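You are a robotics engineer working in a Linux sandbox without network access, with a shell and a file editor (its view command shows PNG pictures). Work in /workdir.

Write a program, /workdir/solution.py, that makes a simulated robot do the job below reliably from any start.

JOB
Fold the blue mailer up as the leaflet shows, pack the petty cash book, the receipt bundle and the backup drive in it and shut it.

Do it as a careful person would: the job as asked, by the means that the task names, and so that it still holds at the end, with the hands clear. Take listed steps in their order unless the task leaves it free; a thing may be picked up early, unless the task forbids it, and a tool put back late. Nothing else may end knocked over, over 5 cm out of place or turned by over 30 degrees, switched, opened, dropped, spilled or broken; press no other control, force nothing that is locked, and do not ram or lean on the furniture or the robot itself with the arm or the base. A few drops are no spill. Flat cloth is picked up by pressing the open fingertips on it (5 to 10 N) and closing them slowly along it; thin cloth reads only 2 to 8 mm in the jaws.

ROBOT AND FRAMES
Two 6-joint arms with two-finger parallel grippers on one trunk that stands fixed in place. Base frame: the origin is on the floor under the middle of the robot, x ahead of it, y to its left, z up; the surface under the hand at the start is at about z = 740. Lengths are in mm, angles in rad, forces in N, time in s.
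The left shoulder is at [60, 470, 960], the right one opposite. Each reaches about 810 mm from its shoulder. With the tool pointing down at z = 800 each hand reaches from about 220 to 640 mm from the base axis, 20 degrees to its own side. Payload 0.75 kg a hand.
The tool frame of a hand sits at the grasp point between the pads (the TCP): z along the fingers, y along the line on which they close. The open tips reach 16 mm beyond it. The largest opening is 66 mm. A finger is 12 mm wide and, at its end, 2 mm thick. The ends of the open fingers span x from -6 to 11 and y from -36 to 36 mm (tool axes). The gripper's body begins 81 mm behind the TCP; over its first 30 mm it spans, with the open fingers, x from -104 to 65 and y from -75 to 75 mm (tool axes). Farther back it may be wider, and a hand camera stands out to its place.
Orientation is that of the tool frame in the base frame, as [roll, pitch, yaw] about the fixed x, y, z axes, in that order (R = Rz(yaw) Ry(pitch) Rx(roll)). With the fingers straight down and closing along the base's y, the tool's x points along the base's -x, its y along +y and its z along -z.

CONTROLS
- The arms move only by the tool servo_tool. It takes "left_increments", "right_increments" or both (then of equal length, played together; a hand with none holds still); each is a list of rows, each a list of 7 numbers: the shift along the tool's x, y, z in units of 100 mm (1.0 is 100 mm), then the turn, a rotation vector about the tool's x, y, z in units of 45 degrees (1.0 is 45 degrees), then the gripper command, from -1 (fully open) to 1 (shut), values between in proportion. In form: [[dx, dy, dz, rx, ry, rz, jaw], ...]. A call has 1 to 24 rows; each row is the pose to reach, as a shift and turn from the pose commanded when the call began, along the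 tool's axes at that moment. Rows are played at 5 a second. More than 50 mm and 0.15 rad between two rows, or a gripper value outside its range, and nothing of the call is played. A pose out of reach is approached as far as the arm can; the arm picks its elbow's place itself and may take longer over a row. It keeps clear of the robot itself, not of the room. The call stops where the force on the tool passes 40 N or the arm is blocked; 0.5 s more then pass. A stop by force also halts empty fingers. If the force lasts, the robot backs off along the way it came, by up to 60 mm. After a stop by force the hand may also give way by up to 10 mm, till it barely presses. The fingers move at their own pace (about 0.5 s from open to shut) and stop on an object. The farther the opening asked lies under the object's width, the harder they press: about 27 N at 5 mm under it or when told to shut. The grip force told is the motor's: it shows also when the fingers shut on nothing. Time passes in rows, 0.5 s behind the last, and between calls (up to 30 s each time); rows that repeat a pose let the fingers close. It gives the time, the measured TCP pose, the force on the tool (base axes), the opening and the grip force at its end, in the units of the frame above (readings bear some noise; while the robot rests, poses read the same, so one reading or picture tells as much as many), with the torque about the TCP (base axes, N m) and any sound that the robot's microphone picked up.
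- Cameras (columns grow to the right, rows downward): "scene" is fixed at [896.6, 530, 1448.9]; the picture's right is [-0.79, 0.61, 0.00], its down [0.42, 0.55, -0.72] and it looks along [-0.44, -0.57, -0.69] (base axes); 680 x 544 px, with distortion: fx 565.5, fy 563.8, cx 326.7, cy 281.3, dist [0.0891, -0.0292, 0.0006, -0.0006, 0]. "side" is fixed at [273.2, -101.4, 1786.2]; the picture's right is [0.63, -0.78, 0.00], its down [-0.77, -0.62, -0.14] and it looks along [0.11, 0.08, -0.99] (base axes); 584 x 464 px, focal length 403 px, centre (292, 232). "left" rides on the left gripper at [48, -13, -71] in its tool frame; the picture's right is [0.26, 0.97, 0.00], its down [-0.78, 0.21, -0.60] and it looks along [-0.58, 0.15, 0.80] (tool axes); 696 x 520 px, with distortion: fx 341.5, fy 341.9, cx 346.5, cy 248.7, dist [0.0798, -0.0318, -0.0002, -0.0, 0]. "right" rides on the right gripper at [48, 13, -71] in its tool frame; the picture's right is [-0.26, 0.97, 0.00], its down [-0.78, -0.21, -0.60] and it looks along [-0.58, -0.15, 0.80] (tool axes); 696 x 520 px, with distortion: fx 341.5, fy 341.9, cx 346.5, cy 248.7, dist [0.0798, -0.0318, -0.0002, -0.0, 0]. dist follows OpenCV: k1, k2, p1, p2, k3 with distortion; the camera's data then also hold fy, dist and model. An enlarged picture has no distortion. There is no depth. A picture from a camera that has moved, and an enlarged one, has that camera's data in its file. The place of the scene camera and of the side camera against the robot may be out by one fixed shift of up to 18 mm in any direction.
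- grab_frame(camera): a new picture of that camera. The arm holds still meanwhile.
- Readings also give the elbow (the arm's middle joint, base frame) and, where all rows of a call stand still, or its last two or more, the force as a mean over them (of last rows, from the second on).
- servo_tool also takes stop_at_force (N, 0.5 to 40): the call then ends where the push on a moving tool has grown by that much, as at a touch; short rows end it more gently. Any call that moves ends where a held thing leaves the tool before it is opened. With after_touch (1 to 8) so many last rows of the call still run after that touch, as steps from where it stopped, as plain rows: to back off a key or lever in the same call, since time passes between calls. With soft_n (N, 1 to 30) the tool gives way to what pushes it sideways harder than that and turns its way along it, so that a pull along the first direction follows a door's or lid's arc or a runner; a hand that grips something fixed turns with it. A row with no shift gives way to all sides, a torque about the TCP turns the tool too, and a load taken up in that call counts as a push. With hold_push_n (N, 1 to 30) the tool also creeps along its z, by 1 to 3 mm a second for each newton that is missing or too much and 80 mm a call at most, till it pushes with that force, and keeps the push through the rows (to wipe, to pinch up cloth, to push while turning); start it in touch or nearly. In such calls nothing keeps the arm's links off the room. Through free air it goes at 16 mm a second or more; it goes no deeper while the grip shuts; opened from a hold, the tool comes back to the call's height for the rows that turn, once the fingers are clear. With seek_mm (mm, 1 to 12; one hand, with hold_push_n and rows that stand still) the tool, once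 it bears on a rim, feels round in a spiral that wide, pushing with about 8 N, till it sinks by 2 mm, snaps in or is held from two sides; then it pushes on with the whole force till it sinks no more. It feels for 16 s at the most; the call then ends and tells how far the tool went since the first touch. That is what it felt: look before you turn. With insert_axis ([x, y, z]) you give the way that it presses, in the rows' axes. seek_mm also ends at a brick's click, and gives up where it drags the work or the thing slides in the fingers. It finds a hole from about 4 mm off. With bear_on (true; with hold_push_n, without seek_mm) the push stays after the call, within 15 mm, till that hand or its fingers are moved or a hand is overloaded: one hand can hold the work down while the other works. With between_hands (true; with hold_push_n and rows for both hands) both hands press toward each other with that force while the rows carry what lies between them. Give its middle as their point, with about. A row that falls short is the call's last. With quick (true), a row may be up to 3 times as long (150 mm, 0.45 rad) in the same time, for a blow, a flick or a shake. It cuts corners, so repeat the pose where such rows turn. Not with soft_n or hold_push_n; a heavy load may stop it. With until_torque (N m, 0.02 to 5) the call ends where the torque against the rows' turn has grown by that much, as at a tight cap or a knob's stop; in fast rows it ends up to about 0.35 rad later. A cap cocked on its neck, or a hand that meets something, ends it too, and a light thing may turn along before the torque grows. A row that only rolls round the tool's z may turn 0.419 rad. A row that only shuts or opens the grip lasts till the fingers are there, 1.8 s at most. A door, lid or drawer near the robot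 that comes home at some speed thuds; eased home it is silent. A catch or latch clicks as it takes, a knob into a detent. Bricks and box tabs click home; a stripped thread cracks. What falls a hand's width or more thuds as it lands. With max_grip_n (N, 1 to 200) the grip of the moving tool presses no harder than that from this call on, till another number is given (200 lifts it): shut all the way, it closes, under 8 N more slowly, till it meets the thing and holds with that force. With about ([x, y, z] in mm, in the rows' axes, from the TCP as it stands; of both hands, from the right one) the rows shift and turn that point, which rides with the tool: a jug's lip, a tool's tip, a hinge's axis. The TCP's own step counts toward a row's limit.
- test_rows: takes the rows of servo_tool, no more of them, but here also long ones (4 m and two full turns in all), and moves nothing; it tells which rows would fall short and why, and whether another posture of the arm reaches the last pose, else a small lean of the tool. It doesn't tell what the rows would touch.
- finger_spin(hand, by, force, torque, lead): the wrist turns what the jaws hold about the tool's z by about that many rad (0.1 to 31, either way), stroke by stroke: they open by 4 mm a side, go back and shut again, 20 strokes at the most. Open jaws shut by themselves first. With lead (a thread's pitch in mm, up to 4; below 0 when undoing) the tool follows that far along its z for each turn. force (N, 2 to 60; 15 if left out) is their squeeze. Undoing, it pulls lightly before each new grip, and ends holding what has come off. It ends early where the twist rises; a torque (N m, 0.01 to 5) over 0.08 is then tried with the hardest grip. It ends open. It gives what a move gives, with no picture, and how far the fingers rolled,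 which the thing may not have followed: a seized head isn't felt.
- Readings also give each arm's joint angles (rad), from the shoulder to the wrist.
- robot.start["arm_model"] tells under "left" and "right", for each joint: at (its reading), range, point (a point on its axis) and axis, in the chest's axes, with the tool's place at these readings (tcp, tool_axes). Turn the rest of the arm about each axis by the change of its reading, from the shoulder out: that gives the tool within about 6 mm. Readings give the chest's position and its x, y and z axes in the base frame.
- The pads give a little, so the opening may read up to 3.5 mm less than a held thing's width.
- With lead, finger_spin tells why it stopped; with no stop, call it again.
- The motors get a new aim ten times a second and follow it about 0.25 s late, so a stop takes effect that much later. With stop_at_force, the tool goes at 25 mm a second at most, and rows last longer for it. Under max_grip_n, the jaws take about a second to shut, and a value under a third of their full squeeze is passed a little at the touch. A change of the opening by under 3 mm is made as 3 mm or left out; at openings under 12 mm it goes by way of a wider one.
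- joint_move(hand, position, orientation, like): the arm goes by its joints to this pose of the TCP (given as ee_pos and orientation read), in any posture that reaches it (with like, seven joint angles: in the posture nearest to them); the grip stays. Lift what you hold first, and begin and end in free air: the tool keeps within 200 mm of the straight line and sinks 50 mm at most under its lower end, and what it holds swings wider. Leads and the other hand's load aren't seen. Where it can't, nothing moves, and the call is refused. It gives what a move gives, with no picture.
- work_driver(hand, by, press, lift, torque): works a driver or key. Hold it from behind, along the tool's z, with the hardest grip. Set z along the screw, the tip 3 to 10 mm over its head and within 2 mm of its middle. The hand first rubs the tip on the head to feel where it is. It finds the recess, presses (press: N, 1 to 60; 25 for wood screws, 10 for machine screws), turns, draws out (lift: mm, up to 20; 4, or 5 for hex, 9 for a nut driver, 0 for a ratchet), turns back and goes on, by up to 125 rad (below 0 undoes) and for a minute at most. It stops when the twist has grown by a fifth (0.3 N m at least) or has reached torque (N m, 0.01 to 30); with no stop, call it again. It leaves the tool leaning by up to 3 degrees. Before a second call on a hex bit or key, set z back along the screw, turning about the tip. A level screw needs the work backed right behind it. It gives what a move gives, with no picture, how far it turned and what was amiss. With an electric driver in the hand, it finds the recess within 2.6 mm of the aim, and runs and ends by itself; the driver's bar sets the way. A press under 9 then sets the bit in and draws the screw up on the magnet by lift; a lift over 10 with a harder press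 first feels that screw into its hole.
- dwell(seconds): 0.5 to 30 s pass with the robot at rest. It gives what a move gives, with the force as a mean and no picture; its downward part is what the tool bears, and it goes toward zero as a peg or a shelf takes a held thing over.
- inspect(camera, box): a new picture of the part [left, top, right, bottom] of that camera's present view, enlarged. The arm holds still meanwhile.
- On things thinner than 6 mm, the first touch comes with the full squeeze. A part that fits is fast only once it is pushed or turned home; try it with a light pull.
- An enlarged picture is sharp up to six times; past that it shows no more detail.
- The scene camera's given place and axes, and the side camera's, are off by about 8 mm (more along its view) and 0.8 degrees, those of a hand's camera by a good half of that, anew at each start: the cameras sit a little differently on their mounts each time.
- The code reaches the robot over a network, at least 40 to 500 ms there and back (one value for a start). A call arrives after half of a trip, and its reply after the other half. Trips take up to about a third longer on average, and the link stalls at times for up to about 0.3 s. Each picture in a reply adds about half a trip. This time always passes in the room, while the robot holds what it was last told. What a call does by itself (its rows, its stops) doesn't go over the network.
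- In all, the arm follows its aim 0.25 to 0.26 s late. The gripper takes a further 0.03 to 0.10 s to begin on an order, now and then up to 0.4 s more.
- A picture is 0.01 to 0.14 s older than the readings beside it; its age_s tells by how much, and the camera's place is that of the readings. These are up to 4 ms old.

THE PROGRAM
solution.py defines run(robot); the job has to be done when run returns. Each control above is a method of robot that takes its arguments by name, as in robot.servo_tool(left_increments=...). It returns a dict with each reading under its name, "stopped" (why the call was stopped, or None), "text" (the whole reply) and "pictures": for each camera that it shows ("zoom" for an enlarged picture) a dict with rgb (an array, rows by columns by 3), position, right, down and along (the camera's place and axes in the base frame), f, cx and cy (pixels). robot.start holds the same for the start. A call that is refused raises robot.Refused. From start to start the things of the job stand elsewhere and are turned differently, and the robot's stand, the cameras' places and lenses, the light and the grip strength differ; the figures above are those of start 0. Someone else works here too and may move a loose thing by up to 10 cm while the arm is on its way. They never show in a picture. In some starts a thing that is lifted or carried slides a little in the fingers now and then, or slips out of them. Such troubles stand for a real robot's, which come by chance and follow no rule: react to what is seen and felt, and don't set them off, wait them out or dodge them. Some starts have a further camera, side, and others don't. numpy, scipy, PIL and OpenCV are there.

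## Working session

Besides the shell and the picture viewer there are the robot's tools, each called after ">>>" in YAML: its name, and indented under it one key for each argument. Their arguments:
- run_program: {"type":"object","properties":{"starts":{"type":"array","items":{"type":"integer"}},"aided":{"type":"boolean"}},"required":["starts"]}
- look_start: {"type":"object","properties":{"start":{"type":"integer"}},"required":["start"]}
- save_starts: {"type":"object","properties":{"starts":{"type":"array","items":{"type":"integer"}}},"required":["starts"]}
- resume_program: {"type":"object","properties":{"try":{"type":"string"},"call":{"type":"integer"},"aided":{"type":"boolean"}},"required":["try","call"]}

Start 0 reads:
time: 0.0
left_ee_pos: [391.6, 146.4, 977.9]
left_orientation: [3.132, -0.011, 3.14]
left_force: [0.3, -0.7, -0.1]
left_moment: [-0.03, 0.0, 0.02]
left_gripper_width: 66.0
left_finger_force: 0.1
left_joint angles: [0.773, 0.386, 0.0, 1.311, 0.002, 1.457, 0.77]
left_elbow: [181.0, 353.1, 1215.0]
right_ee_pos: [266.8, -113.7, 1073.2]
right_orientation: [-3.131, -0.005, 3.142]
right_force: [-0.2, -0.9, 0.2]
right_moment: [-0.03, 0.02, -0.01]
right_gripper_width: 66.0
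right_finger_force: 0.0
right_joint angles: [1.045, 0.192, 0.0, 1.279, 0.0, 1.682, 1.044]
right_elbow: [117.9, -369.9, 1243.2]
chest position: [0.0, -0.1, 960.0]
chest axes: [[1.0, -0.0004, 0.0], [0.0004, 1.0, 0.0], [0.0, 0.0, 1.0]]
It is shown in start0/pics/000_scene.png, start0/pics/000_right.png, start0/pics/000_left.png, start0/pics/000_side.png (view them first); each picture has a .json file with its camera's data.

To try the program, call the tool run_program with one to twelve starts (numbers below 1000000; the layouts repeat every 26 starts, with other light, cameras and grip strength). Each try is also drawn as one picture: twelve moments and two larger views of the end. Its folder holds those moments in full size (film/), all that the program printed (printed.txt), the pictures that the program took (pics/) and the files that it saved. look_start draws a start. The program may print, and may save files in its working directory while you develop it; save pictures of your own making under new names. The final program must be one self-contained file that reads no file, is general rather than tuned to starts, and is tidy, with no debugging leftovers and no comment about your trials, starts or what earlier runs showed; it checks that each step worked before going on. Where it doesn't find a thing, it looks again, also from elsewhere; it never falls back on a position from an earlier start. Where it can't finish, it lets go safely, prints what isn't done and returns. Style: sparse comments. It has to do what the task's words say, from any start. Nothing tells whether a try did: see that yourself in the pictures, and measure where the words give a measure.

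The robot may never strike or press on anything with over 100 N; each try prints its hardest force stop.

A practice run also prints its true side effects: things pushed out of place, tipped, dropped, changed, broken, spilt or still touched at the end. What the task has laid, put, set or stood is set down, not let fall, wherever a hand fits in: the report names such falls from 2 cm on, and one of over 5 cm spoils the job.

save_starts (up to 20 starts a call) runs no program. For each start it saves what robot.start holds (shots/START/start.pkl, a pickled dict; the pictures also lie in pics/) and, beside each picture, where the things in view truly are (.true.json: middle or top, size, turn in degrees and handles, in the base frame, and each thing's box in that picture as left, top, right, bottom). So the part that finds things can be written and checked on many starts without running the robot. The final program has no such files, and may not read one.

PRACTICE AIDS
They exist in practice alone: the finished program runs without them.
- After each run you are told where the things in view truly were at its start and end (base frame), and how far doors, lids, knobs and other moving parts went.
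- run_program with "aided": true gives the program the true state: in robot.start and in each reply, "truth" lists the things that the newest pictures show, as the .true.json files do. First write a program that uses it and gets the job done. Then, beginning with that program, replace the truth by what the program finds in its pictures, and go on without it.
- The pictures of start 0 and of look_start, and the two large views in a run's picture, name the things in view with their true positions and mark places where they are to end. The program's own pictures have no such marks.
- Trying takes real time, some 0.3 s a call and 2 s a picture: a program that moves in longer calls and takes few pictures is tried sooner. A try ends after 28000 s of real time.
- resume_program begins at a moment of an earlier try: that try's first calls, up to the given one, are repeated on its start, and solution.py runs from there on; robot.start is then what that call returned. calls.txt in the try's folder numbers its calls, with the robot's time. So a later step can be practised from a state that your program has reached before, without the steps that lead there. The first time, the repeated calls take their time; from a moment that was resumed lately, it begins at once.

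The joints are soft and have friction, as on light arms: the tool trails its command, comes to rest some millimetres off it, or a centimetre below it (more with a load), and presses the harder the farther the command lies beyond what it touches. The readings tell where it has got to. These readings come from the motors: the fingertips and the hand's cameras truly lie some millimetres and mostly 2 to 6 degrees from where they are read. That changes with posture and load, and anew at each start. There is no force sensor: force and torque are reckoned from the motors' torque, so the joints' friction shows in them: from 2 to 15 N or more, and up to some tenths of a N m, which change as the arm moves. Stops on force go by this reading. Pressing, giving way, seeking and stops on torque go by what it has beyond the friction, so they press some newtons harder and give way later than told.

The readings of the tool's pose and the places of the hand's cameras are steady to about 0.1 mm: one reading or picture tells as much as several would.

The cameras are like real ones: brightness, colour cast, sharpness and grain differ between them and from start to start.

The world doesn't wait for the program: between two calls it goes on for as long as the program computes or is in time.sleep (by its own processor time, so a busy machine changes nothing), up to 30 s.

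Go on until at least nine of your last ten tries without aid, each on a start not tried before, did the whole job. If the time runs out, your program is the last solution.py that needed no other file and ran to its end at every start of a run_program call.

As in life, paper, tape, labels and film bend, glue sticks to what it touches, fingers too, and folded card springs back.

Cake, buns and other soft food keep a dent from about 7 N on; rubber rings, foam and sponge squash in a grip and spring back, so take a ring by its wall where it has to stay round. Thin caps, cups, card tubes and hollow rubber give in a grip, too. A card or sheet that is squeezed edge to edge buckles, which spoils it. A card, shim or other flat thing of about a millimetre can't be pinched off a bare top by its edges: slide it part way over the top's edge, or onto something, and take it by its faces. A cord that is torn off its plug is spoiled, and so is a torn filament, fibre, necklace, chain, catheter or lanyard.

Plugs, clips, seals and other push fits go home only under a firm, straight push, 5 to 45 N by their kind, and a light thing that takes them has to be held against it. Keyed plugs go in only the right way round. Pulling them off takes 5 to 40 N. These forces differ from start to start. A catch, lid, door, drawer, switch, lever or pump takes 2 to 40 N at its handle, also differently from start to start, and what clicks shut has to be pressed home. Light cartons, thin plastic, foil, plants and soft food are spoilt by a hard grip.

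```bash
cd /workdir; ls -laR . | head -60; cat start0/pics/*.json; nproc; free -g; python3 -c "import cv2, scipy, numpy; print(cv2.__version__, scipy.__version__, numpy.__version__)"
```

```text
.:
total 16
drwxr-xr-x  4 agent agent 4096 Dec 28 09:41 .
drwxr-xr-x 22 root  root  4096 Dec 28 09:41 ..
drwxr-xr-x  2 agent agent 4096 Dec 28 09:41 pics
drwxr-xr-x  3 agent agent 4096 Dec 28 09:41 start0

./pics:
total 8
drwxr-xr-x 2 agent agent 4096 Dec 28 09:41 .
drwxr-xr-x 4 agent agent 4096 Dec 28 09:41 ..

./start0:
total 12
drwxr-xr-x 3 agent agent 4096 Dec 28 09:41 .
drwxr-xr-x 4 agent agent 4096 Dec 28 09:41 ..
drwxr-xr-x 2 agent agent 4096 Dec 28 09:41 pics

./start0/pics:
total 1884
drwxr-xr-x 2 agent agent   4096 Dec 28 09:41 .
drwxr-xr-x 3 agent agent   4096 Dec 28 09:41 ..
-rw-r--r-- 1 agent agent    272 Jan  1  1970 000_left.json
-rw-r--r-- 1 agent agent 460681 Jan  1  1970 000_left.png
-rw-r--r-- 1 agent agent    276 Jan  1  1970 000_right.json
-rw-r--r-- 1 agent agent 432935 Jan  1  1970 000_right.png
-rw-r--r-- 1 agent agent    273 Jan  1  1970 000_scene.json
-rw-r--r-- 1 agent agent 565065 Jan  1  1970 000_scene.png
-rw-r--r-- 1 agent agent    197 Jan  1  1970 000_side.json
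-rw-r--r-- 1 agent agent 441653 Jan  1  1970 000_side.png
{"position": [344.4, 134.1, 1049.3], "right": [-0.2557, 0.9667, 0.0097], "down": [0.7813, 0.2007, 0.591], "along": [0.5694, 0.1587, -0.8066], "f": 341.5, "cx": 346.5, "cy": 248.7, "fy": 341.9, "dist": [0.0798, -0.0318, -0.0002, -0.0, 0], "model": "radial", "age_s": 0.076}{"position": [218.9, -101.1, 1144.0], "right": [0.2547, 0.9669, -0.0111], "down": [0.7786, -0.1982, 0.5955], "along": [0.5736, -0.1604, -0.8034], "f": 341.5, "cx": 346.5, "cy": 248.7, "fy": 341.9, "dist": [0.0798, -0.0318, -0.0002, -0.0, 0], "model": "radial", "age_s": 0.093}{"position": [896.6, 530.0, 1448.9], "right": [-0.7894, 0.6138, 0.0], "down": [0.4245, 0.546, -0.7223], "along": [-0.4433, -0.5702, -0.6916], "f": 565.5, "cx": 326.7, "cy": 281.3, "fy": 563.8, "dist": [0.0891, -0.0292, 0.0006, -0.0006, 0], "model": "radial", "age_s": 0.11}{"position": [273.2, -101.4, 1786.2], "right": [0.6264, -0.7795, 0.0], "down": [-0.7723, -0.6207, -0.1351], "along": [0.1053, 0.0846, -0.9908], "f": 402.8, "cx": 292.0, "cy": 232.0, "age_s": 0.087}2
               total        used        free      shared  buff/cache   available
Mem:               3           0           3           0           0           3
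Swap:              0           0           0
4.12.0 1.16.1 2.3.5
```

View /workdir/start0/pics/000_scene.png

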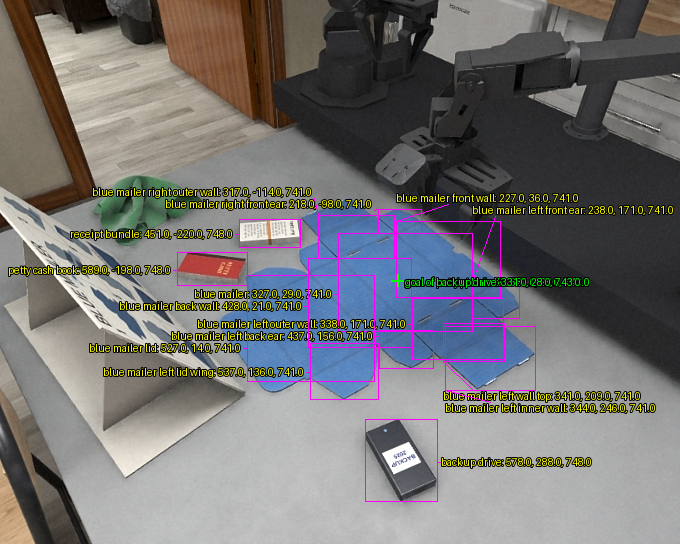

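View /workdir/start0/pics/000_right.png

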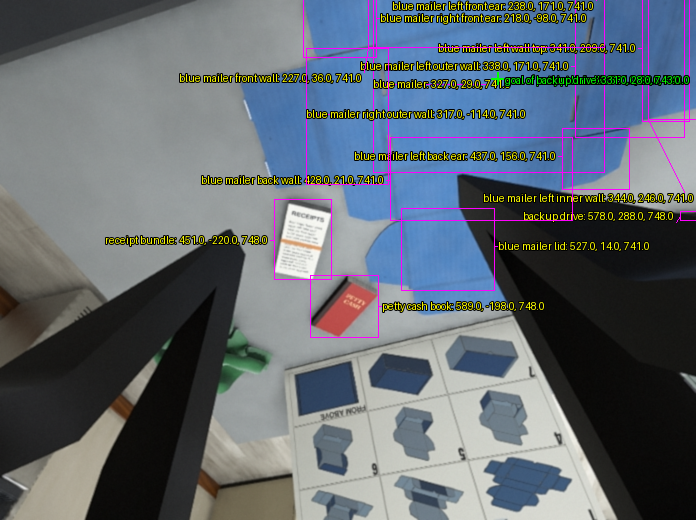

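View /workdir/start0/pics/000_left.png

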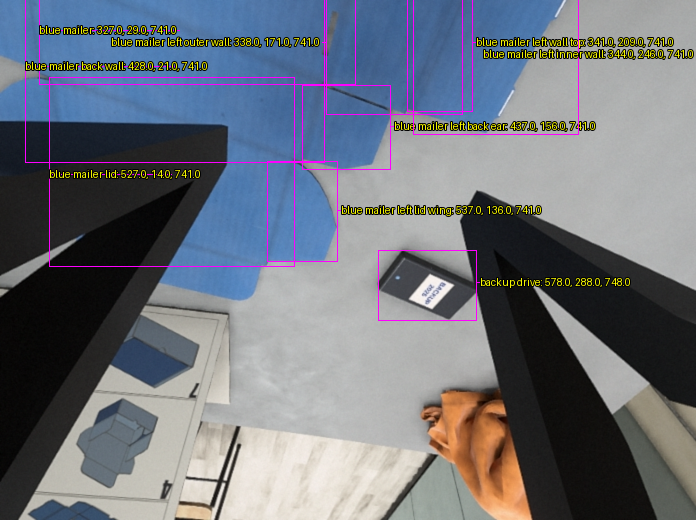

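View /workdir/start0/pics/000_side.png

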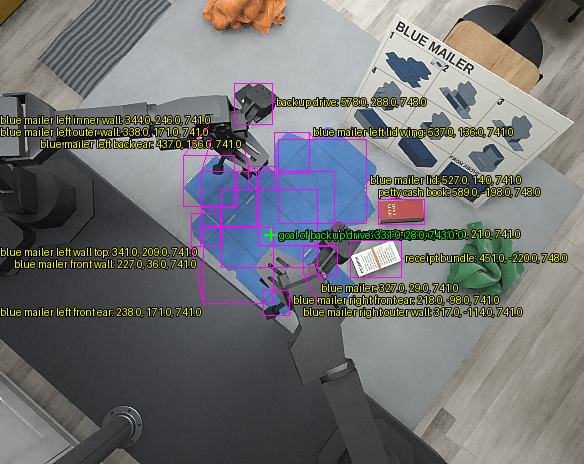

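>>> save_starts:
  starts: [0,1,2,3,4,5,6,7,8,9,10,11,12,13,14,15,16,17,18,19]

```text
shots/0: start.pkl, pics/000_scene.true.json, pics/000_right.true.json, pics/000_left.true.json, pics/000_side.true.json
shots/1: start.pkl, pics/000_scene.true.json, pics/000_right.true.json, pics/000_left.true.json, pics/000_side.true.json
shots/2: start.pkl, pics/000_scene.true.json, pics/000_right.true.json, pics/000_left.true.json, pics/000_side.true.json
shots/3: start.pkl, pics/000_scene.true.json, pics/000_right.true.json, pics/000_left.true.json, pics/000_side.true.json
shots/4: start.pkl, pics/000_scene.true.json, pics/000_right.true.json, pics/000_left.true.json, pics/000_side.true.json
shots/5: start.pkl, pics/000_scene.true.json, pics/000_right.true.json, pics/000_left.true.json, pics/000_side.true.json
shots/6: start.pkl, pics/000_scene.true.json, pics/000_right.true.json, pics/000_left.true.json, pics/000_side.true.json
shots/7: start.pkl, pics/000_scene.true.json, pics/000_right.true.json, pics/000_left.true.json, pics/000_side.true.json
shots/8: start.pkl, pics/000_scene.true.json, pics/000_right.true.json, pics/000_left.true.json, pics/000_side.true.json
shots/9: start.pkl, pics/000_scene.true.json, pics/000_right.true.json, pics/000_left.true.json, pics/000_side.true.json
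shots/10: start.pkl, pics/000_scene.true.json, pics/000_right.true.json, pics/000_left.true.json, pics/000_side.true.json
shots/11: start.pkl, pics/000_scene.true.json, pics/000_right.true.json, pics/000_left.true.json, pics/000_side.true.json
shots/12: start.pkl, pics/000_scene.true.json, pics/000_right.true.json, pics/000_left.true.json, pics/000_side.true.json
shots/13: start.pkl, pics/000_scene.true.json, pics/000_right.true.json, pics/000_left.true.json, pics/000_side.true.json
shots/14: start.pkl, pics/000_scene.true.json, pics/000_right.true.json, pics/000_left.true.json, pics/000_side.true.json
shots/15: start.pkl, pics/000_scene.true.json, pics/000_right.true.json, pics/000_left.true.json, pics/000_side.true.json
shots/16: start.pkl, pics/000_scene.true.json, pics/000_right.true.json, pics/000_left.true.json, pics/000_side.true.json
shots/17: start.pkl, pics/000_scene.true.json, pics/000_right.true.json, pics/000_left.true.json, pics/000_side.true.json
shots/18: start.pkl, pics/000_scene.true.json, pics/000_right.true.json, pics/000_left.true.json, pics/000_side.true.json
shots/19: start.pkl, pics/000_scene.true.json, pics/000_right.true.json, pics/000_left.true.json, pics/000_side.true.json
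```

```bash
cd /workdir; ls -R shots | head -40; cat shots/0/pics/*scene.true.json 2>/dev/null || cat shots/0/*scene*.true.json
```

```text
shots:
0
1
10
11
12
13
14
15
16
17
18
19
2
3
4
5
6
7
8
9

shots/0:
pics
start.pkl

shots/0/pics:
000_left.json
000_left.png
000_left.true.json
000_right.json
000_right.png
000_right.true.json
000_scene.json
000_scene.png
000_scene.true.json
000_side.json
000_side.png
000_side.true.json

{"time_s": 0.0, "things": [{"name": "blue mailer", "centre": [327.0, 29.0, 741.0], "size": [216.0, 133.0, 3.0], "yaw": -94.0, "tilt": 0, "foot_top_z": [740.0, 743.0], "box": [338, 233, 472, 331]}, {"name": "petty cash book", "centre": [589.0, -198.0, 748.0], "size": [56.0, 112.0, 15.0], "yaw": 42.0, "tilt": 0, "foot_top_z": [740.0, 755.0], "box": [177, 252, 247, 285]}, {"name": "blue mailer inside", "top": [331.0, 28.0, 743.0], "size": [172.0, 106.0], "yaw": -94.0}, {"name": "receipt bundle", "centre": [451.0, -220.0, 748.0], "size": [56.0, 115.0, 15.0], "yaw": 59.0, "tilt": 0, "foot_top_z": [740.0, 755.0], "box": [239, 219, 300, 247]}, {"name": "backup drive", "centre": [578.0, 288.0, 748.0], "size": [54.0, 100.0, 15.0], "yaw": -13.0, "tilt": 0, "foot_top_z": [740.0, 755.0], "box": [365, 419, 437, 501]}, {"name": "blue mailer left back ear", "centre": [437.0, 156.0, 741.0], "handles": [[435.0, 180.0, 741.0]], "moves": "turns", "axis": [1.0, -0.08, 0.0], "pivot": [437.0, 126.0, 741.0], "now": 0.0, "shut_open": [90.0, 0.0], "box": [379, 330, 433, 368]}, {"name": "blue mailer left outer wall", "centre": [338.0, 171.0, 741.0], "moves": "turns", "axis": [1.0, -0.08, 0.0], "pivot": [335.0, 137.0, 741.0], "now": 0.0, "shut_open": [90.0, 0.0], "box": [412, 298, 503, 359]}, {"name": "blue mailer left wall top", "centre": [341.0, 209.0, 741.0], "moves": "turns",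 "axis": [1.0, -0.08, 0.0], "pivot": [341.0, 206.0, 741.0], "now": 0.0, "shut_open": [90.0, 0.0], "box": [443, 323, 504, 361]}, {"name": "blue mailer left inner wall", "centre": [344.0, 246.0, 741.0], "handles": [[346.0, 272.0, 741.0]], "moves": "turns", "axis": [1.0, -0.08, 0.0], "pivot": [341.0, 212.0, 741.0], "now": 0.0, "shut_open": [90.0, 0.0], "box": [445, 326, 535, 390]}, {"name": "blue mailer back wall", "centre": [428.0, 21.0, 741.0], "moves": "turns", "axis": [-0.08, -1.0, 0.0], "pivot": [394.0, 24.0, 741.0], "now": -0.0, "shut_open": [90.0, 0.0], "box": [308, 258, 411, 347]}, {"name": "blue mailer left lid wing", "centre": [537.0, 136.0, 741.0], "handles": [[553.0, 161.0, 741.0]], "moves": "turns", "axis": [1.0, -0.08, 0.0], "pivot": [533.0, 111.0, 741.0], "now": 0.0, "shut_open": [90.0, 0.0], "box": [310, 343, 378, 399]}, {"name": "blue mailer left front ear", "centre": [238.0, 171.0, 741.0], "handles": [[244.0, 195.0, 741.0]], "moves": "turns", "axis": [1.0, -0.08, 0.0], "pivot": [234.0, 141.0, 741.0], "now": -0.0, "shut_open": [90.0, 0.0], "box": [472, 282, 519, 318]}, {"name": "blue mailer lid", "centre": [527.0, 14.0, 741.0], "moves": "turns", "axis": [-0.08, -1.0, 0.0], "pivot": [462.0, 19.0, 741.0], "now": 0.0, "shut_open": [90.0, 0.0], "box": [247, 275, 374, 381]}, {"name": "blue mailer front wall", "centre": [227.0, 36.0, 741.0], "moves": "turns", "axis": [0.08, 1.0, 0.0], "pivot": [261.0, 34.0, 741.0], "now": 0.0, "shut_open": [90.0, 0.0], "box": [396, 221, 500, 297]}, {"name": "blue mailer right front ear", "centre": [218.0, -98.0, 741.0], "handles": [[220.0, -123.0, 741.0]], "moves": "turns", "axis": [-1.0, 0.08, 0.0], "pivot": [218.0, -68.0, 741.0], "now": -0.0, "shut_open": [90.0, 0.0], "box": [378, 209, 421, 233]}, {"name": "blue mailer right outer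 wall", "centre": [317.0, -114.0, 741.0], "moves": "turns", "axis": [-1.0, 0.08, 0.0], "pivot": [319.0, -79.0, 741.0], "now": 0.0, "shut_open": [90.0, 0.0], "box": [318, 215, 394, 258]}]}
```

```bash
cd /workdir; cat > dump.py <<'E'
import json,sys,glob,pickle
import numpy as np
def truth(s):
    T={}
    for f in sorted(glob.glob(f'shots/{s}/pics/*.true.json')):
        for t in json.load(open(f))['things']:
            T.setdefault(t['name'],t)
    return T
if __name__=='__main__':
    for n,t in truth(0).items():
        t=dict(t); t.pop('box',None); print(t)
    for s in range(20):
        T=truth(s)
        print(s, len(T), [ (k[:8],T[k]['centre'],T[k]['size'],T[k]['yaw']) for k in ['blue mailer','petty cash book','receipt bundle','backup drive'] if k in T], [k for k in T if not k.startswith('blue') and k not in ['petty cash book','receipt bundle','backup drive']])
    d=pickle.load(open('shots/0/start.pkl','rb'))
    for k,v in d.items():
        if k!='pictures': print(k,v)
    print({k:(v if k!='rgb' else v.shape) for k,v in d['pictures']['scene'].items()})
E
python3 dump.py
```

```text
{'name': 'blue mailer', 'centre': [327.0, 29.0, 741.0], 'size': [216.0, 133.0, 3.0], 'yaw': -94.0, 'tilt': 0, 'foot_top_z': [740.0, 743.0]}
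{'name': 'petty cash book', 'centre': [589.0, -198.0, 748.0], 'size': [56.0, 112.0, 15.0], 'yaw': 42.0, 'tilt': 0, 'foot_top_z': [740.0, 755.0]}
{'name': 'blue mailer inside', 'top': [331.0, 28.0, 743.0], 'size': [172.0, 106.0], 'yaw': -94.0}
{'name': 'receipt bundle', 'centre': [451.0, -220.0, 748.0], 'size': [56.0, 115.0, 15.0], 'yaw': 59.0, 'tilt': 0, 'foot_top_z': [740.0, 755.0]}
{'name': 'backup drive', 'centre': [578.0, 288.0, 748.0], 'size': [54.0, 100.0, 15.0], 'yaw': -13.0, 'tilt': 0, 'foot_top_z': [740.0, 755.0]}
{'name': 'blue mailer left back ear', 'centre': [437.0, 156.0, 741.0], 'handles': [[435.0, 180.0, 741.0]], 'moves': 'turns', 'axis': [1.0, -0.08, 0.0], 'pivot': [437.0, 126.0, 741.0], 'now': 0.0, 'shut_open': [90.0, 0.0]}
{'name': 'blue mailer left outer wall', 'centre': [338.0, 171.0, 741.0], 'moves': 'turns', 'axis': [1.0, -0.08, 0.0], 'pivot': [335.0, 137.0, 741.0], 'now': 0.0, 'shut_open': [90.0, 0.0]}
{'name': 'blue mailer left wall top', 'centre': [341.0, 209.0, 741.0], 'moves': 'turns', 'axis': [1.0, -0.08, 0.0], 'pivot': [341.0, 206.0, 741.0], 'now': 0.0, 'shut_open': [90.0, 0.0]}
{'name': 'blue mailer left inner wall', 'centre': [344.0, 246.0, 741.0], 'handles': [[346.0, 272.0, 741.0]], 'moves': 'turns', 'axis': [1.0, -0.08, 0.0], 'pivot': [341.0, 212.0, 741.0], 'now': 0.0, 'shut_open': [90.0, 0.0]}
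{'name': 'blue mailer back wall', 'centre': [428.0, 21.0, 741.0], 'moves': 'turns', 'axis': [-0.08, -1.0, 0.0], 'pivot': [394.0, 24.0, 741.0], 'now': -0.0, 'shut_open': [90.0, 0.0]}
{'name': 'blue mailer left lid wing', 'centre': [537.0, 136.0, 741.0], 'handles': [[553.0, 161.0, 741.0]], 'moves': 'turns', 'axis': [1.0, -0.08, 0.0], 'pivot': [533.0, 111.0, 741.0], 'now': 0.0, 'shut_open': [90.0, 0.0]}
{'name': 'blue mailer left front ear', 'centre': [238.0, 171.0, 741.0], 'handles': [[244.0, 195.0, 741.0]], 'moves': 'turns', 'axis': [1.0, -0.08, 0.0], 'pivot': [234.0, 141.0, 741.0], 'now': -0.0, 'shut_open': [90.0, 0.0]}
{'name': 'blue mailer lid', 'centre': [527.0, 14.0, 741.0], 'moves': 'turns', 'axis': [-0.08, -1.0, 0.0], 'pivot': [462.0, 19.0, 741.0], 'now': 0.0, 'shut_open': [90.0, 0.0]}
{'name': 'blue mailer front wall', 'centre': [227.0, 36.0, 741.0], 'moves': 'turns', 'axis': [0.08, 1.0, 0.0], 'pivot': [261.0, 34.0, 741.0], 'now': 0.0, 'shut_open': [90.0, 0.0]}
{'name': 'blue mailer right front ear', 'centre': [218.0, -98.0, 741.0], 'handles': [[220.0, -123.0, 741.0]], 'moves': 'turns', 'axis': [-1.0, 0.08, 0.0], 'pivot': [218.0, -68.0, 741.0], 'now': -0.0, 'shut_open': [90.0, 0.0]}
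{'name': 'blue mailer right outer wall', 'centre': [317.0, -114.0, 741.0], 'moves': 'turns', 'axis': [-1.0, 0.08, 0.0], 'pivot': [319.0, -79.0, 741.0], 'now': 0.0, 'shut_open': [90.0, 0.0]}
0 16 [('blue mai', [327.0, 29.0, 741.0], [216.0, 133.0, 3.0], -94.0), ('petty ca', [589.0, -198.0, 748.0], [56.0, 112.0, 15.0], 42.0), ('receipt ', [451.0, -220.0, 748.0], [56.0, 115.0, 15.0], 59.0), ('backup d', [578.0, 288.0, 748.0], [54.0, 100.0, 15.0], -13.0)] []
1 16 [('blue mai', [332.0, 81.0, 741.0], [216.0, 133.0, 3.0], -71.0), ('petty ca', [609.0, -90.0, 748.0], [56.0, 112.0, 15.0], -149.0), ('receipt ', [510.0, -216.0, 748.0], [56.0, 115.0, 15.0], -92.0), ('backup d', [709.0, 302.0, 748.0], [54.0, 100.0, 15.0], -137.0)] []
2 16 [('blue mai', [264.0, 54.0, 741.0], [216.0, 133.0, 3.0], -69.0), ('petty ca', [600.0, -235.0, 748.0], [56.0, 112.0, 15.0], 26.0), ('receipt ', [402.0, -329.0, 748.0], [56.0, 115.0, 15.0], -112.0), ('backup d', [633.0, 212.0, 748.0], [54.0, 100.0, 15.0], -52.0)] []
3 16 [('blue mai', [312.0, -55.0, 741.0], [216.0, 133.0, 3.0], -57.0), ('petty ca', [624.0, -259.0, 748.0], [56.0, 112.0, 15.0], 1.0), ('receipt ', [436.0, -342.0, 748.0], [56.0, 115.0, 15.0], -82.0), ('backup d', [634.0, 209.0, 748.0], [54.0, 100.0, 15.0], 163.0)] []
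4 16 [('blue mai', [277.0, 47.0, 741.0], [216.0, 133.0, 3.0], -112.0), ('petty ca', [635.0, -228.0, 748.0], [56.0, 112.0, 15.0], -174.0), ('receipt ', [464.0, -291.0, 748.0], [56.0, 115.0, 15.0], -89.0), ('backup d', [544.0, 246.0, 748.0], [54.0, 100.0, 15.0], -127.0)] []
5 16 [('blue mai', [324.0, 103.0, 741.0], [216.0, 133.0, 3.0], -85.0), ('petty ca', [609.0, -144.0, 748.0], [56.0, 112.0, 15.0], 82.0), ('receipt ', [428.0, -277.0, 748.0], [56.0, 115.0, 15.0], -16.0), ('backup d', [646.0, 255.0, 748.0], [54.0, 100.0, 15.0], 68.0)] []
6 16 [('blue mai', [260.0, 49.0, 741.0], [216.0, 133.0, 3.0], -99.0), ('petty ca', [575.0, -208.0, 748.0], [56.0, 112.0, 15.0], 80.0), ('receipt ', [449.0, -346.0, 748.0], [56.0, 115.0, 15.0], -154.0), ('backup d', [613.0, 220.0, 748.0], [54.0, 100.0, 15.0], 71.0)] []
7 16 [('blue mai', [286.0, 46.0, 741.0], [216.0, 133.0, 3.0], -86.0), ('petty ca', [627.0, -167.0, 748.0], [56.0, 112.0, 15.0], -37.0), ('receipt ', [384.0, -266.0, 748.0], [56.0, 115.0, 15.0], 75.0), ('backup d', [598.0, 283.0, 748.0], [54.0, 100.0, 15.0], -152.0)] []
8 16 [('blue mai', [299.0, -71.0, 741.0], [216.0, 133.0, 3.0], -59.0), ('petty ca', [626.0, -284.0, 748.0], [56.0, 112.0, 15.0], 74.0), ('receipt ', [483.0, -341.0, 748.0], [56.0, 115.0, 15.0], -127.0), ('backup d', [607.0, 218.0, 748.0], [54.0, 100.0, 15.0], 24.0)] []
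9 16 [('blue mai', [287.0, -29.0, 741.0], [216.0, 133.0, 3.0], -75.0), ('petty ca', [623.0, -263.0, 748.0], [56.0, 112.0, 15.0], -165.0), ('receipt ', [477.0, -342.0, 748.0], [56.0, 115.0, 15.0], -107.0), ('backup d', [671.0, 248.0, 748.0], [54.0, 100.0, 15.0], 170.0)] []
10 16 [('blue mai', [286.0, -62.0, 741.0], [216.0, 133.0, 3.0], -112.0), ('petty ca', [646.0, -300.0, 748.0], [56.0, 112.0, 15.0], -179.0), ('receipt ', [391.0, -398.0, 748.0], [56.0, 115.0, 15.0], 134.0), ('backup d', [626.0, 164.0, 748.0], [54.0, 100.0, 15.0], 51.0)] []
11 16 [('blue mai', [298.0, -14.0, 741.0], [216.0, 133.0, 3.0], -79.0), ('petty ca', [631.0, -244.0, 748.0], [56.0, 112.0, 15.0], -77.0), ('receipt ', [498.0, -290.0, 748.0], [56.0, 115.0, 15.0], 160.0), ('backup d', [634.0, 226.0, 748.0], [54.0, 100.0, 15.0], -5.0)] []
12 16 [('blue mai', [281.0, 16.0, 741.0], [216.0, 133.0, 3.0], -103.0), ('petty ca', [638.0, -227.0, 748.0], [56.0, 112.0, 15.0], -79.0), ('receipt ', [415.0, -321.0, 748.0], [56.0, 115.0, 15.0], -132.0), ('backup d', [665.0, 239.0, 748.0], [54.0, 100.0, 15.0], -63.0)] []
13 16 [('blue mai', [284.0, -116.0, 741.0], [216.0, 133.0, 3.0], -62.0), ('petty ca', [547.0, -309.0, 748.0], [56.0, 112.0, 15.0], 100.0), ('receipt ', [431.0, -443.0, 748.0], [56.0, 115.0, 15.0], -170.0), ('backup d', [618.0, 174.0, 748.0], [54.0, 100.0, 15.0], 160.0)] []
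14 16 [('blue mai', [278.0, -8.0, 741.0], [216.0, 133.0, 3.0], -72.0), ('petty ca', [569.0, -243.0, 748.0], [56.0, 112.0, 15.0], 73.0), ('receipt ', [438.0, -347.0, 748.0], [56.0, 115.0, 15.0], -8.0), ('backup d', [656.0, 234.0, 748.0], [54.0, 100.0, 15.0], -32.0)] []
15 16 [('blue mai', [335.0, 11.0, 741.0], [216.0, 133.0, 3.0], -92.0), ('petty ca', [694.0, -173.0, 748.0], [56.0, 112.0, 15.0], 175.0), ('receipt ', [517.0, -294.0, 748.0], [56.0, 115.0, 15.0], -155.0), ('backup d', [722.0, 280.0, 748.0], [54.0, 100.0, 15.0], -37.0)] []
16 16 [('blue mai', [310.0, -78.0, 741.0], [216.0, 133.0, 3.0], -74.0), ('petty ca', [659.0, -300.0, 748.0], [56.0, 112.0, 15.0], 110.0), ('receipt ', [484.0, -442.0, 748.0], [56.0, 115.0, 15.0], -7.0), ('backup d', [675.0, 164.0, 748.0], [54.0, 100.0, 15.0], 21.0)] []
17 16 [('blue mai', [295.0, 22.0, 741.0], [216.0, 133.0, 3.0], -63.0), ('petty ca', [562.0, -191.0, 748.0], [56.0, 112.0, 15.0], 52.0), ('receipt ', [398.0, -339.0, 748.0], [56.0, 115.0, 15.0], -172.0), ('backup d', [611.0, 273.0, 748.0], [54.0, 100.0, 15.0], 147.0)] []
18 16 [('blue mai', [313.0, 89.0, 741.0], [216.0, 133.0, 3.0], -81.0), ('petty ca', [623.0, -174.0, 748.0], [56.0, 112.0, 15.0], 85.0), ('receipt ', [483.0, -248.0, 748.0], [56.0, 115.0, 15.0], -100.0), ('backup d', [651.0, 291.0, 748.0], [54.0, 100.0, 15.0], 111.0)] []
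19 16 [('blue mai', [315.0, 145.0, 741.0], [216.0, 133.0, 3.0], -77.0), ('petty ca', [580.0, -102.0, 748.0], [56.0, 112.0, 15.0], 166.0), ('receipt ', [429.0, -249.0, 748.0], [56.0, 115.0, 15.0], 112.0), ('backup d', [629.0, 355.0, 748.0], [54.0, 100.0, 15.0], -125.0)] []
stopped None
text time: 0.0
left_ee_pos: [391.6, 146.4, 977.9]
left_orientation: [3.132, -0.011, 3.14]
left_force: [0.3, -0.7, -0.1]
left_moment: [-0.03, 0.0, 0.02]
left_gripper_width: 66.0
left_finger_force: 0.1
left_joint angles: [0.773, 0.386, 0.0, 1.311, 0.002, 1.457, 0.77]
left_elbow: [181.0, 353.1, 1215.0]
right_ee_pos: [266.8, -113.7, 1073.2]
right_orientation: [-3.131, -0.005, 3.142]
right_force: [-0.2, -0.9, 0.2]
right_moment: [-0.03, 0.02, -0.01]
right_gripper_width: 66.0
right_finger_force: 0.0
right_joint angles: [1.045, 0.192, 0.0, 1.279, 0.0, 1.682, 1.044]
right_elbow: [117.9, -369.9, 1243.2]
chest position: [0.0, -0.1, 960.0]
chest axes: [[1.0, -0.0004, 0.0], [0.0004, 1.0, 0.0], [0.0, 0.0, 1.0]]
time 0.0
left_ee_pos [391.6, 146.4, 977.9]
left_orientation [3.132, -0.011, 3.14]
left_force [0.3, -0.7, -0.1]
left_moment [-0.03, 0.0, 0.02]
left_gripper_width 66.0
left_finger_force 0.1
left_joint angles [0.773, 0.386, 0.0, 1.311, 0.002, 1.457, 0.77]
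left_elbow [181.0, 353.1, 1215.0]
right_ee_pos [266.8, -113.7, 1073.2]
right_orientation [-3.131, -0.005, 3.142]
right_force [-0.2, -0.9, 0.2]
right_moment [-0.03, 0.02, -0.01]
right_gripper_width 66.0
right_finger_force 0.0
right_joint angles [1.045, 0.192, 0.0, 1.279, 0.0, 1.682, 1.044]
right_elbow [117.9, -369.9, 1243.2]
chest position [0.0, -0.1, 960.0]
chest axes [[1.0, -0.0004, 0.0], [0.0004, 1.0, 0.0], [0.0, 0.0, 1.0]]
arm_model {'left': {'at': [0.77248, 0.38607, 0.0, 1.31092, 0.00175, 1.4577, 0.77039], 'range': [[-3.05433, 3.05433], [-1.81514, 1.22173], [0.0, 0.0], [0.03491, 3.10669], [-3.05433, 3.05433], [-1.8326, 2.19911], [-3.05433, 3.05433]], 'point': [[60.0, 470.0, -48.0], [60.0, 470.0, 0.0], [60.0, 470.0, 0.0], [180.4, 352.7, 255.5], [322.5, 214.2, 230.3], [393.6, 145.0, 217.7], [392.5, 145.8, 113.0]], 'axis': [[0.0, 0.0, -1.0], [0.6979, 0.7162, 0.0], [0.0, 0.0, 0.0], [0.6979, 0.7162, 0.0], [-0.7105, 0.6923, 0.1259], [0.6977, 0.7164, -0.0017], [0.0105, -0.0079, 0.9999]], 'slides': [False, False, False, False, False, False, False], 'tcp': [391.6, 146.5, 18.0], 'tool_axes': [[-1.0, 0.001, 0.0097], [0.0011, 1.0, 0.0079], [-0.0097, 0.0079, -0.9999]]}, 'right': {'at': [1.0451, 0.19199, 0.0, 1.2788, 0.0, 1.6825, 1.04353], 'range': [[-3.05433, 3.05433], [-1.81514, 1.22173], [0.0, 0.0], [0.03491, 3.10669], [-3.05433, 3.05433], [-1.8326, 2.19911], [-3.05433, 3.05433]], 'point': [[60.0, -470.0, -48.1], [60.0, -470.0, 0.0], [60.0, -470.0, 0.0], [118.1, -369.9, 283.1], [217.9, -197.8, 303.1], [267.8, -111.7, 313.1], [267.2, -112.8, 208.3]], 'axis': [[0.0, 0.0, 1.0], [-0.865, 0.5018, 0.0], [0.0, 0.0, 0.0], [-0.865, 0.5018, 0.0], [0.4992, 0.8607, 0.0998], [-0.865, 0.5018, -0.0001], [-0.0058, -0.0101, -0.9999]], 'slides': [False, False, False, False, False, False, False],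 'tcp': [266.8, -113.7, 113.3], 'tool_axes': [[-1.0, -0.0007, 0.005], [-0.0008, 0.9999, -0.0101], [-0.005, -0.0101, -0.9999]]}}
{'position': array([ 896.6,  530. , 1448.9]), 'right': array([-0.7894,  0.6138,  0.    ]), 'down': array([ 0.4245,  0.546 , -0.7223]), 'along': array([-0.4433, -0.5702, -0.6916]), 'f': 565.5, 'cx': 326.7, 'cy': 281.3, 'fy': 563.8, 'dist': array([ 0.0891, -0.0292,  0.0006, -0.0006,  0.    ]), 'model': 'radial', 'age_s': 0.11, 'rgb': (544, 680, 3)}
```

View /workdir/shots/0/pics/000_side.png

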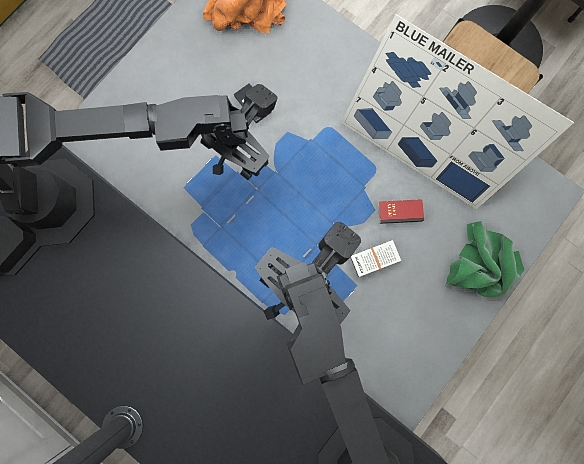

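```bash
cd /workdir; mkdir -p tmp; cat > mont.py <<'E'
import sys,cv2,numpy as np
def mont(files,out,cols=3,w=600):
    ims=[]
    for f in files:
        im=cv2.imread(f) if isinstance(f,str) else f
        if im is None: im=np.zeros((480,600,3),np.uint8)
        im=cv2.resize(im,(w,int(w*im.shape[0]/im.shape[1])),interpolation=cv2.INTER_AREA)
        if isinstance(f,str): cv2.putText(im,f[-32:],(5,15),0,0.5,(0,255,255),1)
        ims.append(im)
    h=max(i.shape[0] for i in ims)
    ims=[np.pad(i,((0,h-i.shape[0]),(0,0),(0,0))) for i in ims]
    while len(ims)%cols: ims.append(np.zeros_like(ims[0]))
    cv2.imwrite(out,np.vstack([np.hstack(ims[i:i+cols]) for i in range(0,len(ims),cols)]))
if __name__=='__main__':
    mont(sys.argv[4:],sys.argv[1],int(sys.argv[2]),int(sys.argv[3]))
E
python3 mont.py tmp/a.png 4 480 $(for s in 1 2 3 4 5 6 10 13 15 16 19 8; do echo shots/$s/pics/000_scene.png; done)
cat > solution.py <<'E'
import numpy as np
def run(robot):
    r=robot.inspect(camera='side',box=[335,5,584,215])
    r=robot.inspect(camera='side',box=[345,20,470,120])
    r=robot.inspect(camera='side',box=[430,60,555,160])
    r=robot.inspect(camera='side',box=[345,80,470,180])
    r=robot.inspect(camera='side',box=[410,110,535,210])
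    r=robot.inspect(camera='right',box=[280,310,600,520])
    r=robot.inspect(camera='scene',box=[230,190,550,420])
    print(r['text'])
    print({k:(v if k!='rgb' else v.shape) for k,v in r['pictures']['zoom'].items()})
    print(dir(robot))
E
```

```text
(no output)
```

View /workdir/tmp/a.png

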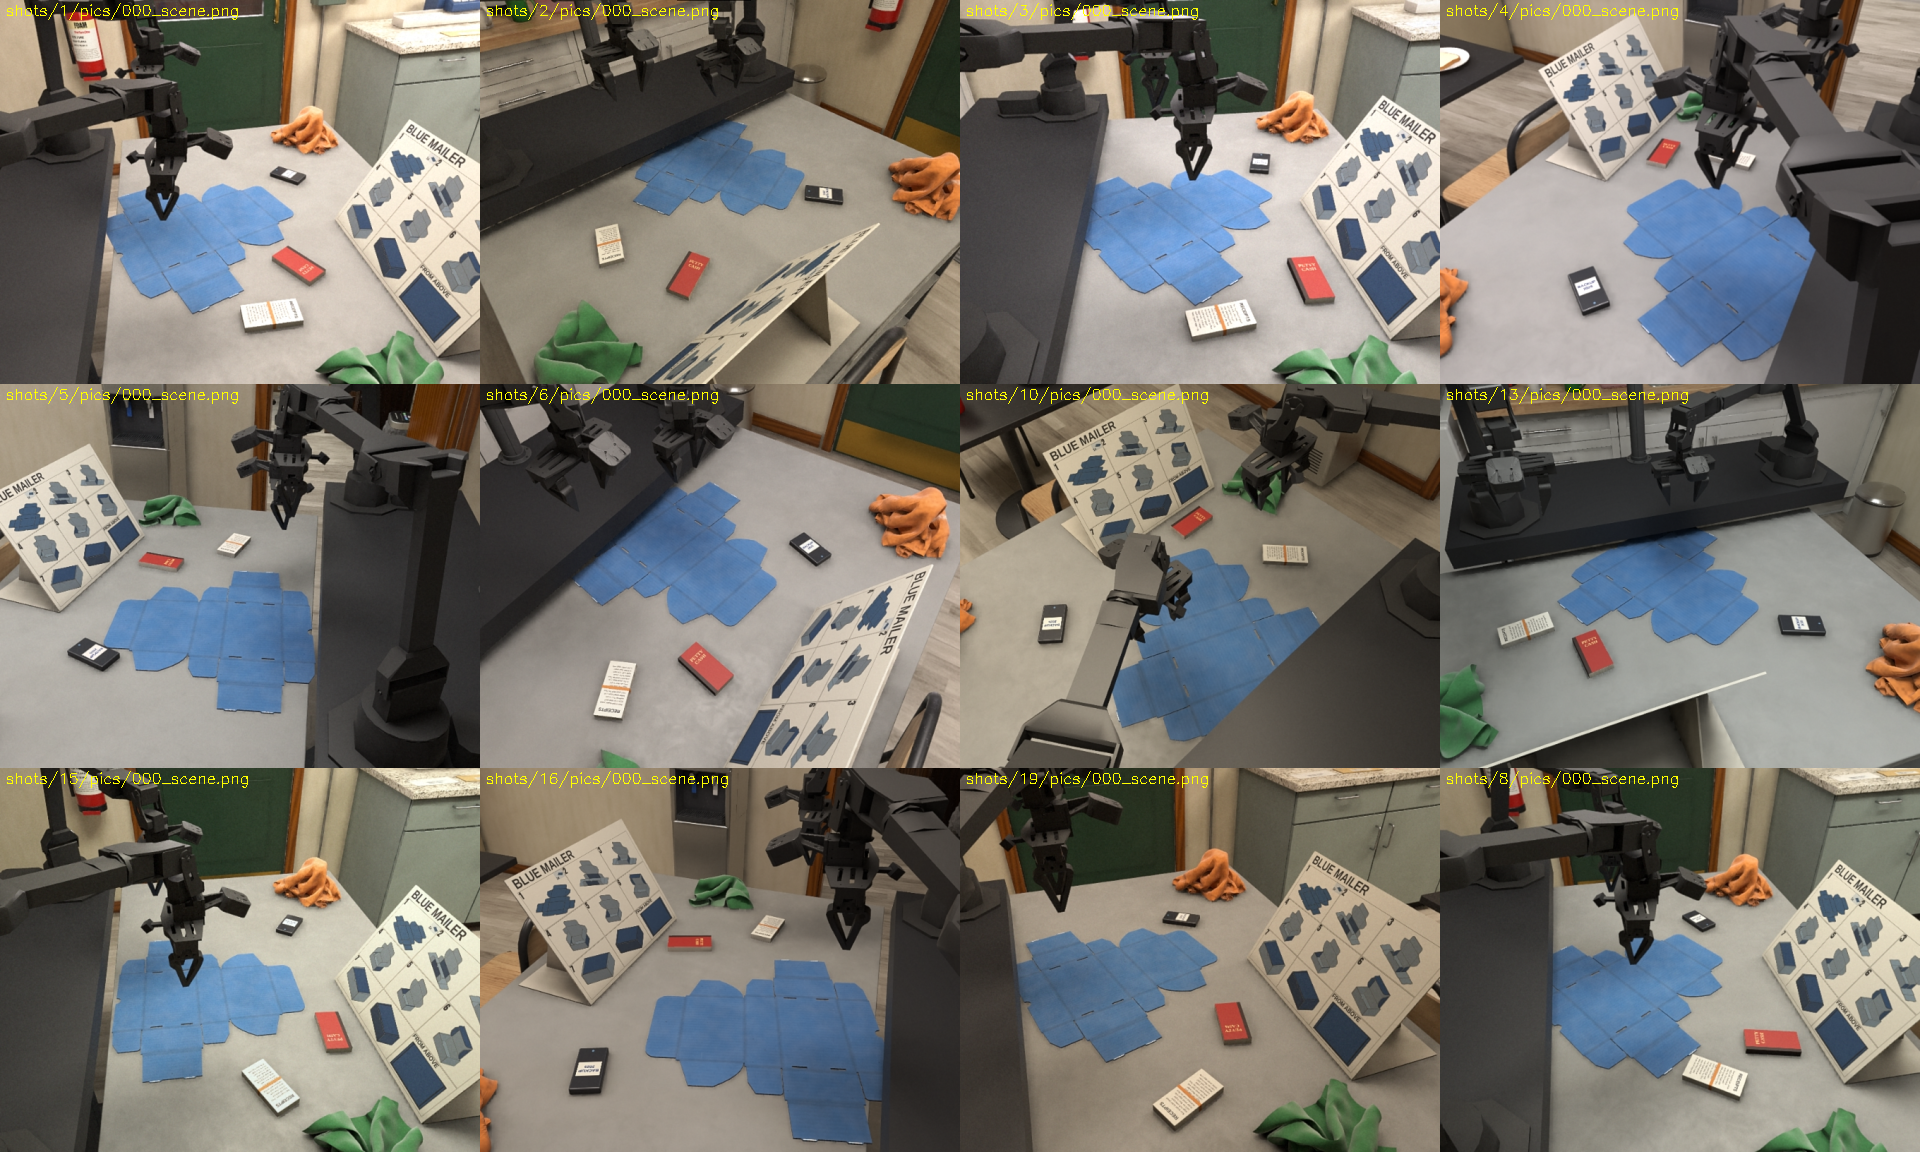

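>>> run_program:
  starts: [0]
  aided: true

```text
start 0: the program ran to its end; ended at 4 s after 7 calls; force stops 0; side effects: none; picture: runs/002_start0/film.png
truly, at the start (base frame, mm): blue mailer middle [327.0, 29.0, 741.0], turned -94.0 degrees; petty cash book middle [589.0, -198.0, 748.0], turned 42.0 degrees; blue mailer inside top [331.0, 28.0, 743.0], turned -94.0 degrees; receipt bundle middle [451.0, -220.0, 748.0], turned 59.0 degrees; backup drive middle [578.0, 288.0, 748.0], turned -13.0 degrees; blue mailer left back ear middle [437.0, 156.0, 741.0], turned to 0.0 degrees (shut 90.0, open 0.0); blue mailer left outer wall middle [338.0, 171.0, 741.0], turned to 0.0 degrees (shut 90.0, open 0.0); blue mailer left wall top middle [341.0, 209.0, 741.0], turned to 0.0 degrees (shut 90.0, open 0.0); blue mailer left inner wall middle [344.0, 246.0, 741.0], turned to 0.0 degrees (shut 90.0, open 0.0); blue mailer back wall middle [428.0, 21.0, 741.0], turned to -0.0 degrees (shut 90.0, open 0.0); blue mailer left lid wing middle [537.0, 136.0, 741.0], turned to 0.0 degrees (shut 90.0, open 0.0); blue mailer left front ear middle [238.0, 171.0, 741.0], turned to -0.0 degrees (shut 90.0, open 0.0); blue mailer lid middle [527.0, 14.0, 741.0], turned to 0.0 degrees (shut 90.0, open 0.0); blue mailer front wall middle [227.0, 36.0, 741.0], turned to 0.0 degrees (shut 90.0, open 0.0); blue mailer right front ear middle [218.0, -98.0, 741.0], turned to -0.0 degrees (shut 90.0, open 0.0); blue mailer right outer wall middle [317.0, -114.0, 741.0], turned to 0.0 degrees (shut 90.0, open 0.0)
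truly, at the end (base frame, mm): blue mailer middle [327.0, 29.0, 741.0], turned -94.0 degrees; petty cash book middle [589.0, -198.0, 748.0], turned 42.0 degrees; blue mailer inside top [331.0, 28.0, 743.0], turned -94.0 degrees; receipt bundle middle [451.0, -220.0, 748.0], turned 59.0 degrees; backup drive middle [578.0, 288.0, 748.0], turned -13.0 degrees; blue mailer left back ear middle [437.0, 156.0, 741.0], turned to 0.0 degrees (shut 90.0, open 0.0); blue mailer left outer wall middle [338.0, 171.0, 741.0], turned to 0.0 degrees (shut 90.0, open 0.0); blue mailer left wall top middle [341.0, 209.0, 741.0], turned to 0.0 degrees (shut 90.0, open 0.0); blue mailer left inner wall middle [344.0, 246.0, 741.0], turned to 0.0 degrees (shut 90.0, open 0.0); blue mailer back wall middle [428.0, 21.0, 741.0], turned to -0.0 degrees (shut 90.0, open 0.0); blue mailer left lid wing middle [537.0, 136.0, 741.0], turned to 0.0 degrees (shut 90.0, open 0.0); blue mailer left front ear middle [238.0, 171.0, 741.0], turned to -0.0 degrees (shut 90.0, open 0.0); blue mailer lid middle [527.0, 14.0, 741.0], turned to 0.0 degrees (shut 90.0, open 0.0); blue mailer front wall middle [227.0, 36.0, 741.0], turned to 0.0 degrees (shut 90.0, open 0.0); blue mailer right front ear middle [218.0, -98.0, 741.0], turned to -0.0 degrees (shut 90.0, open 0.0); blue mailer right outer wall middle [317.0, -114.0, 741.0], turned to 0.0 degrees (shut 90.0, open 0.0)
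truly, parts that move: blue mailer left back ear turns from 90 (shut) to 0 (open) degrees: 0 at the start, 0 to 0 on the way, 0 at the end; blue mailer left outer wall turns from 90 (shut) to 0 (open) degrees: 0 at the start, 0 to 0 on the way, 0 at the end; blue mailer left wall top turns from 90 (shut) to 0 (open) degrees: 0 at the start, 0 to 0 on the way, 0 at the end; blue mailer left inner wall turns from 90 (shut) to 0 (open) degrees: 0 at the start, 0 to 0 on the way, 0 at the end; blue mailer back wall turns from 90 (shut) to 0 (open) degrees: -0 at the start, -0 to -0 on the way, -0 at the end; blue mailer left lid wing turns from 90 (shut) to 0 (open) degrees: 0 at the start, 0 to 0 on the way, 0 at the end; blue mailer left front ear turns from 90 (shut) to 0 (open) degrees: -0 at the start, -0 to -0 on the way, -0 at the end; blue mailer lid turns from 90 (shut) to 0 (open) degrees: 0 at the start, 0 to 0 on the way, 0 at the end
2.15 times; it has an f, cx and cy of its own
{'position': array([ 896.6,  530. , 1448.9]), 'right': array([-0.7894,  0.6138,  0.    ]), 'down': array([ 0.4245,  0.546 , -0.7223]), 'along': array([-0.4433, -0.5702, -0.6916]), 'f': 1213.2, 'cx': 206.8, 'cy': 222.2, 'age_s': 0.091, 'rgb': (545, 680, 3)}
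['Refused', '__class__', '__delattr__', '__dict__', '__dir__', '__doc__', '__eq__', '__firstlineno__', '__format__', '__ge__', '__getattr__', '__getattribute__', '__getstate__', '__gt__', '__hash__', '__init__', '__init_subclass__', '__le__', '__lt__', '__module__', '__ne__', '__new__', '__reduce__', '__reduce_ex__', '__repr__', '__setattr__', '__sizeof__', '__static_attributes__', '__str__', '__subclasshook__', '__weakref__', '_answer', '_n', 'start']
```

```bash
cd /workdir; ls runs/002_start0 runs/002_start0/*/; cat runs/002_start0/calls.txt
```

```text
runs/002_start0:
calls.txt
film
film.png
pics
printed.txt
solution.py

runs/002_start0/film/:
00_0s.png
01_0s.png
02_0s.png
03_0s.png
04_0s.png
05_0s.png
06_4s.png
07_4s.png
08_4s.png
09_4s.png
10_4s.png
11_4s.png

runs/002_start0/pics/:
000_left.json
000_left.png
000_right.json
000_right.png
000_scene.json
000_scene.png
000_side.json
000_side.png
001_zoom.json
001_zoom.png
002_zoom.json
002_zoom.png
003_zoom.json
003_zoom.png
004_zoom.json
004_zoom.png
005_zoom.json
005_zoom.png
006_zoom.json
006_zoom.png
007_zoom.json
007_zoom.png
1 0.2 s inspect
2 0.7 s inspect
3 1.2 s inspect
4 1.8 s inspect
5 2.3 s inspect
6 2.8 s inspect
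7 3.4 s inspect
```

View /workdir/runs/002_start0/pics/001_zoom.png

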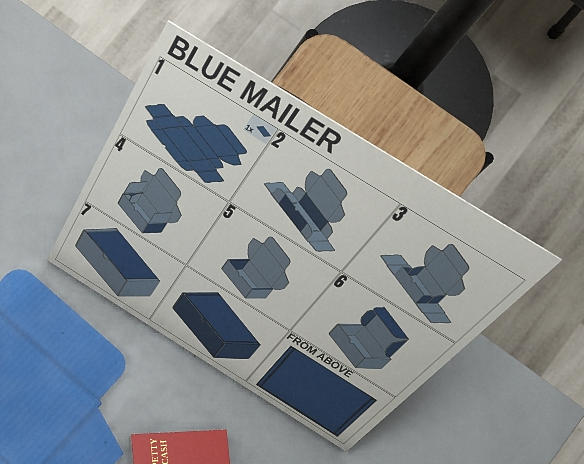

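```bash
cd /workdir; python3 mont.py tmp/a.png 2 800 runs/002_start0/pics/00[2-7]_zoom.png
```

```text
(no output)
```

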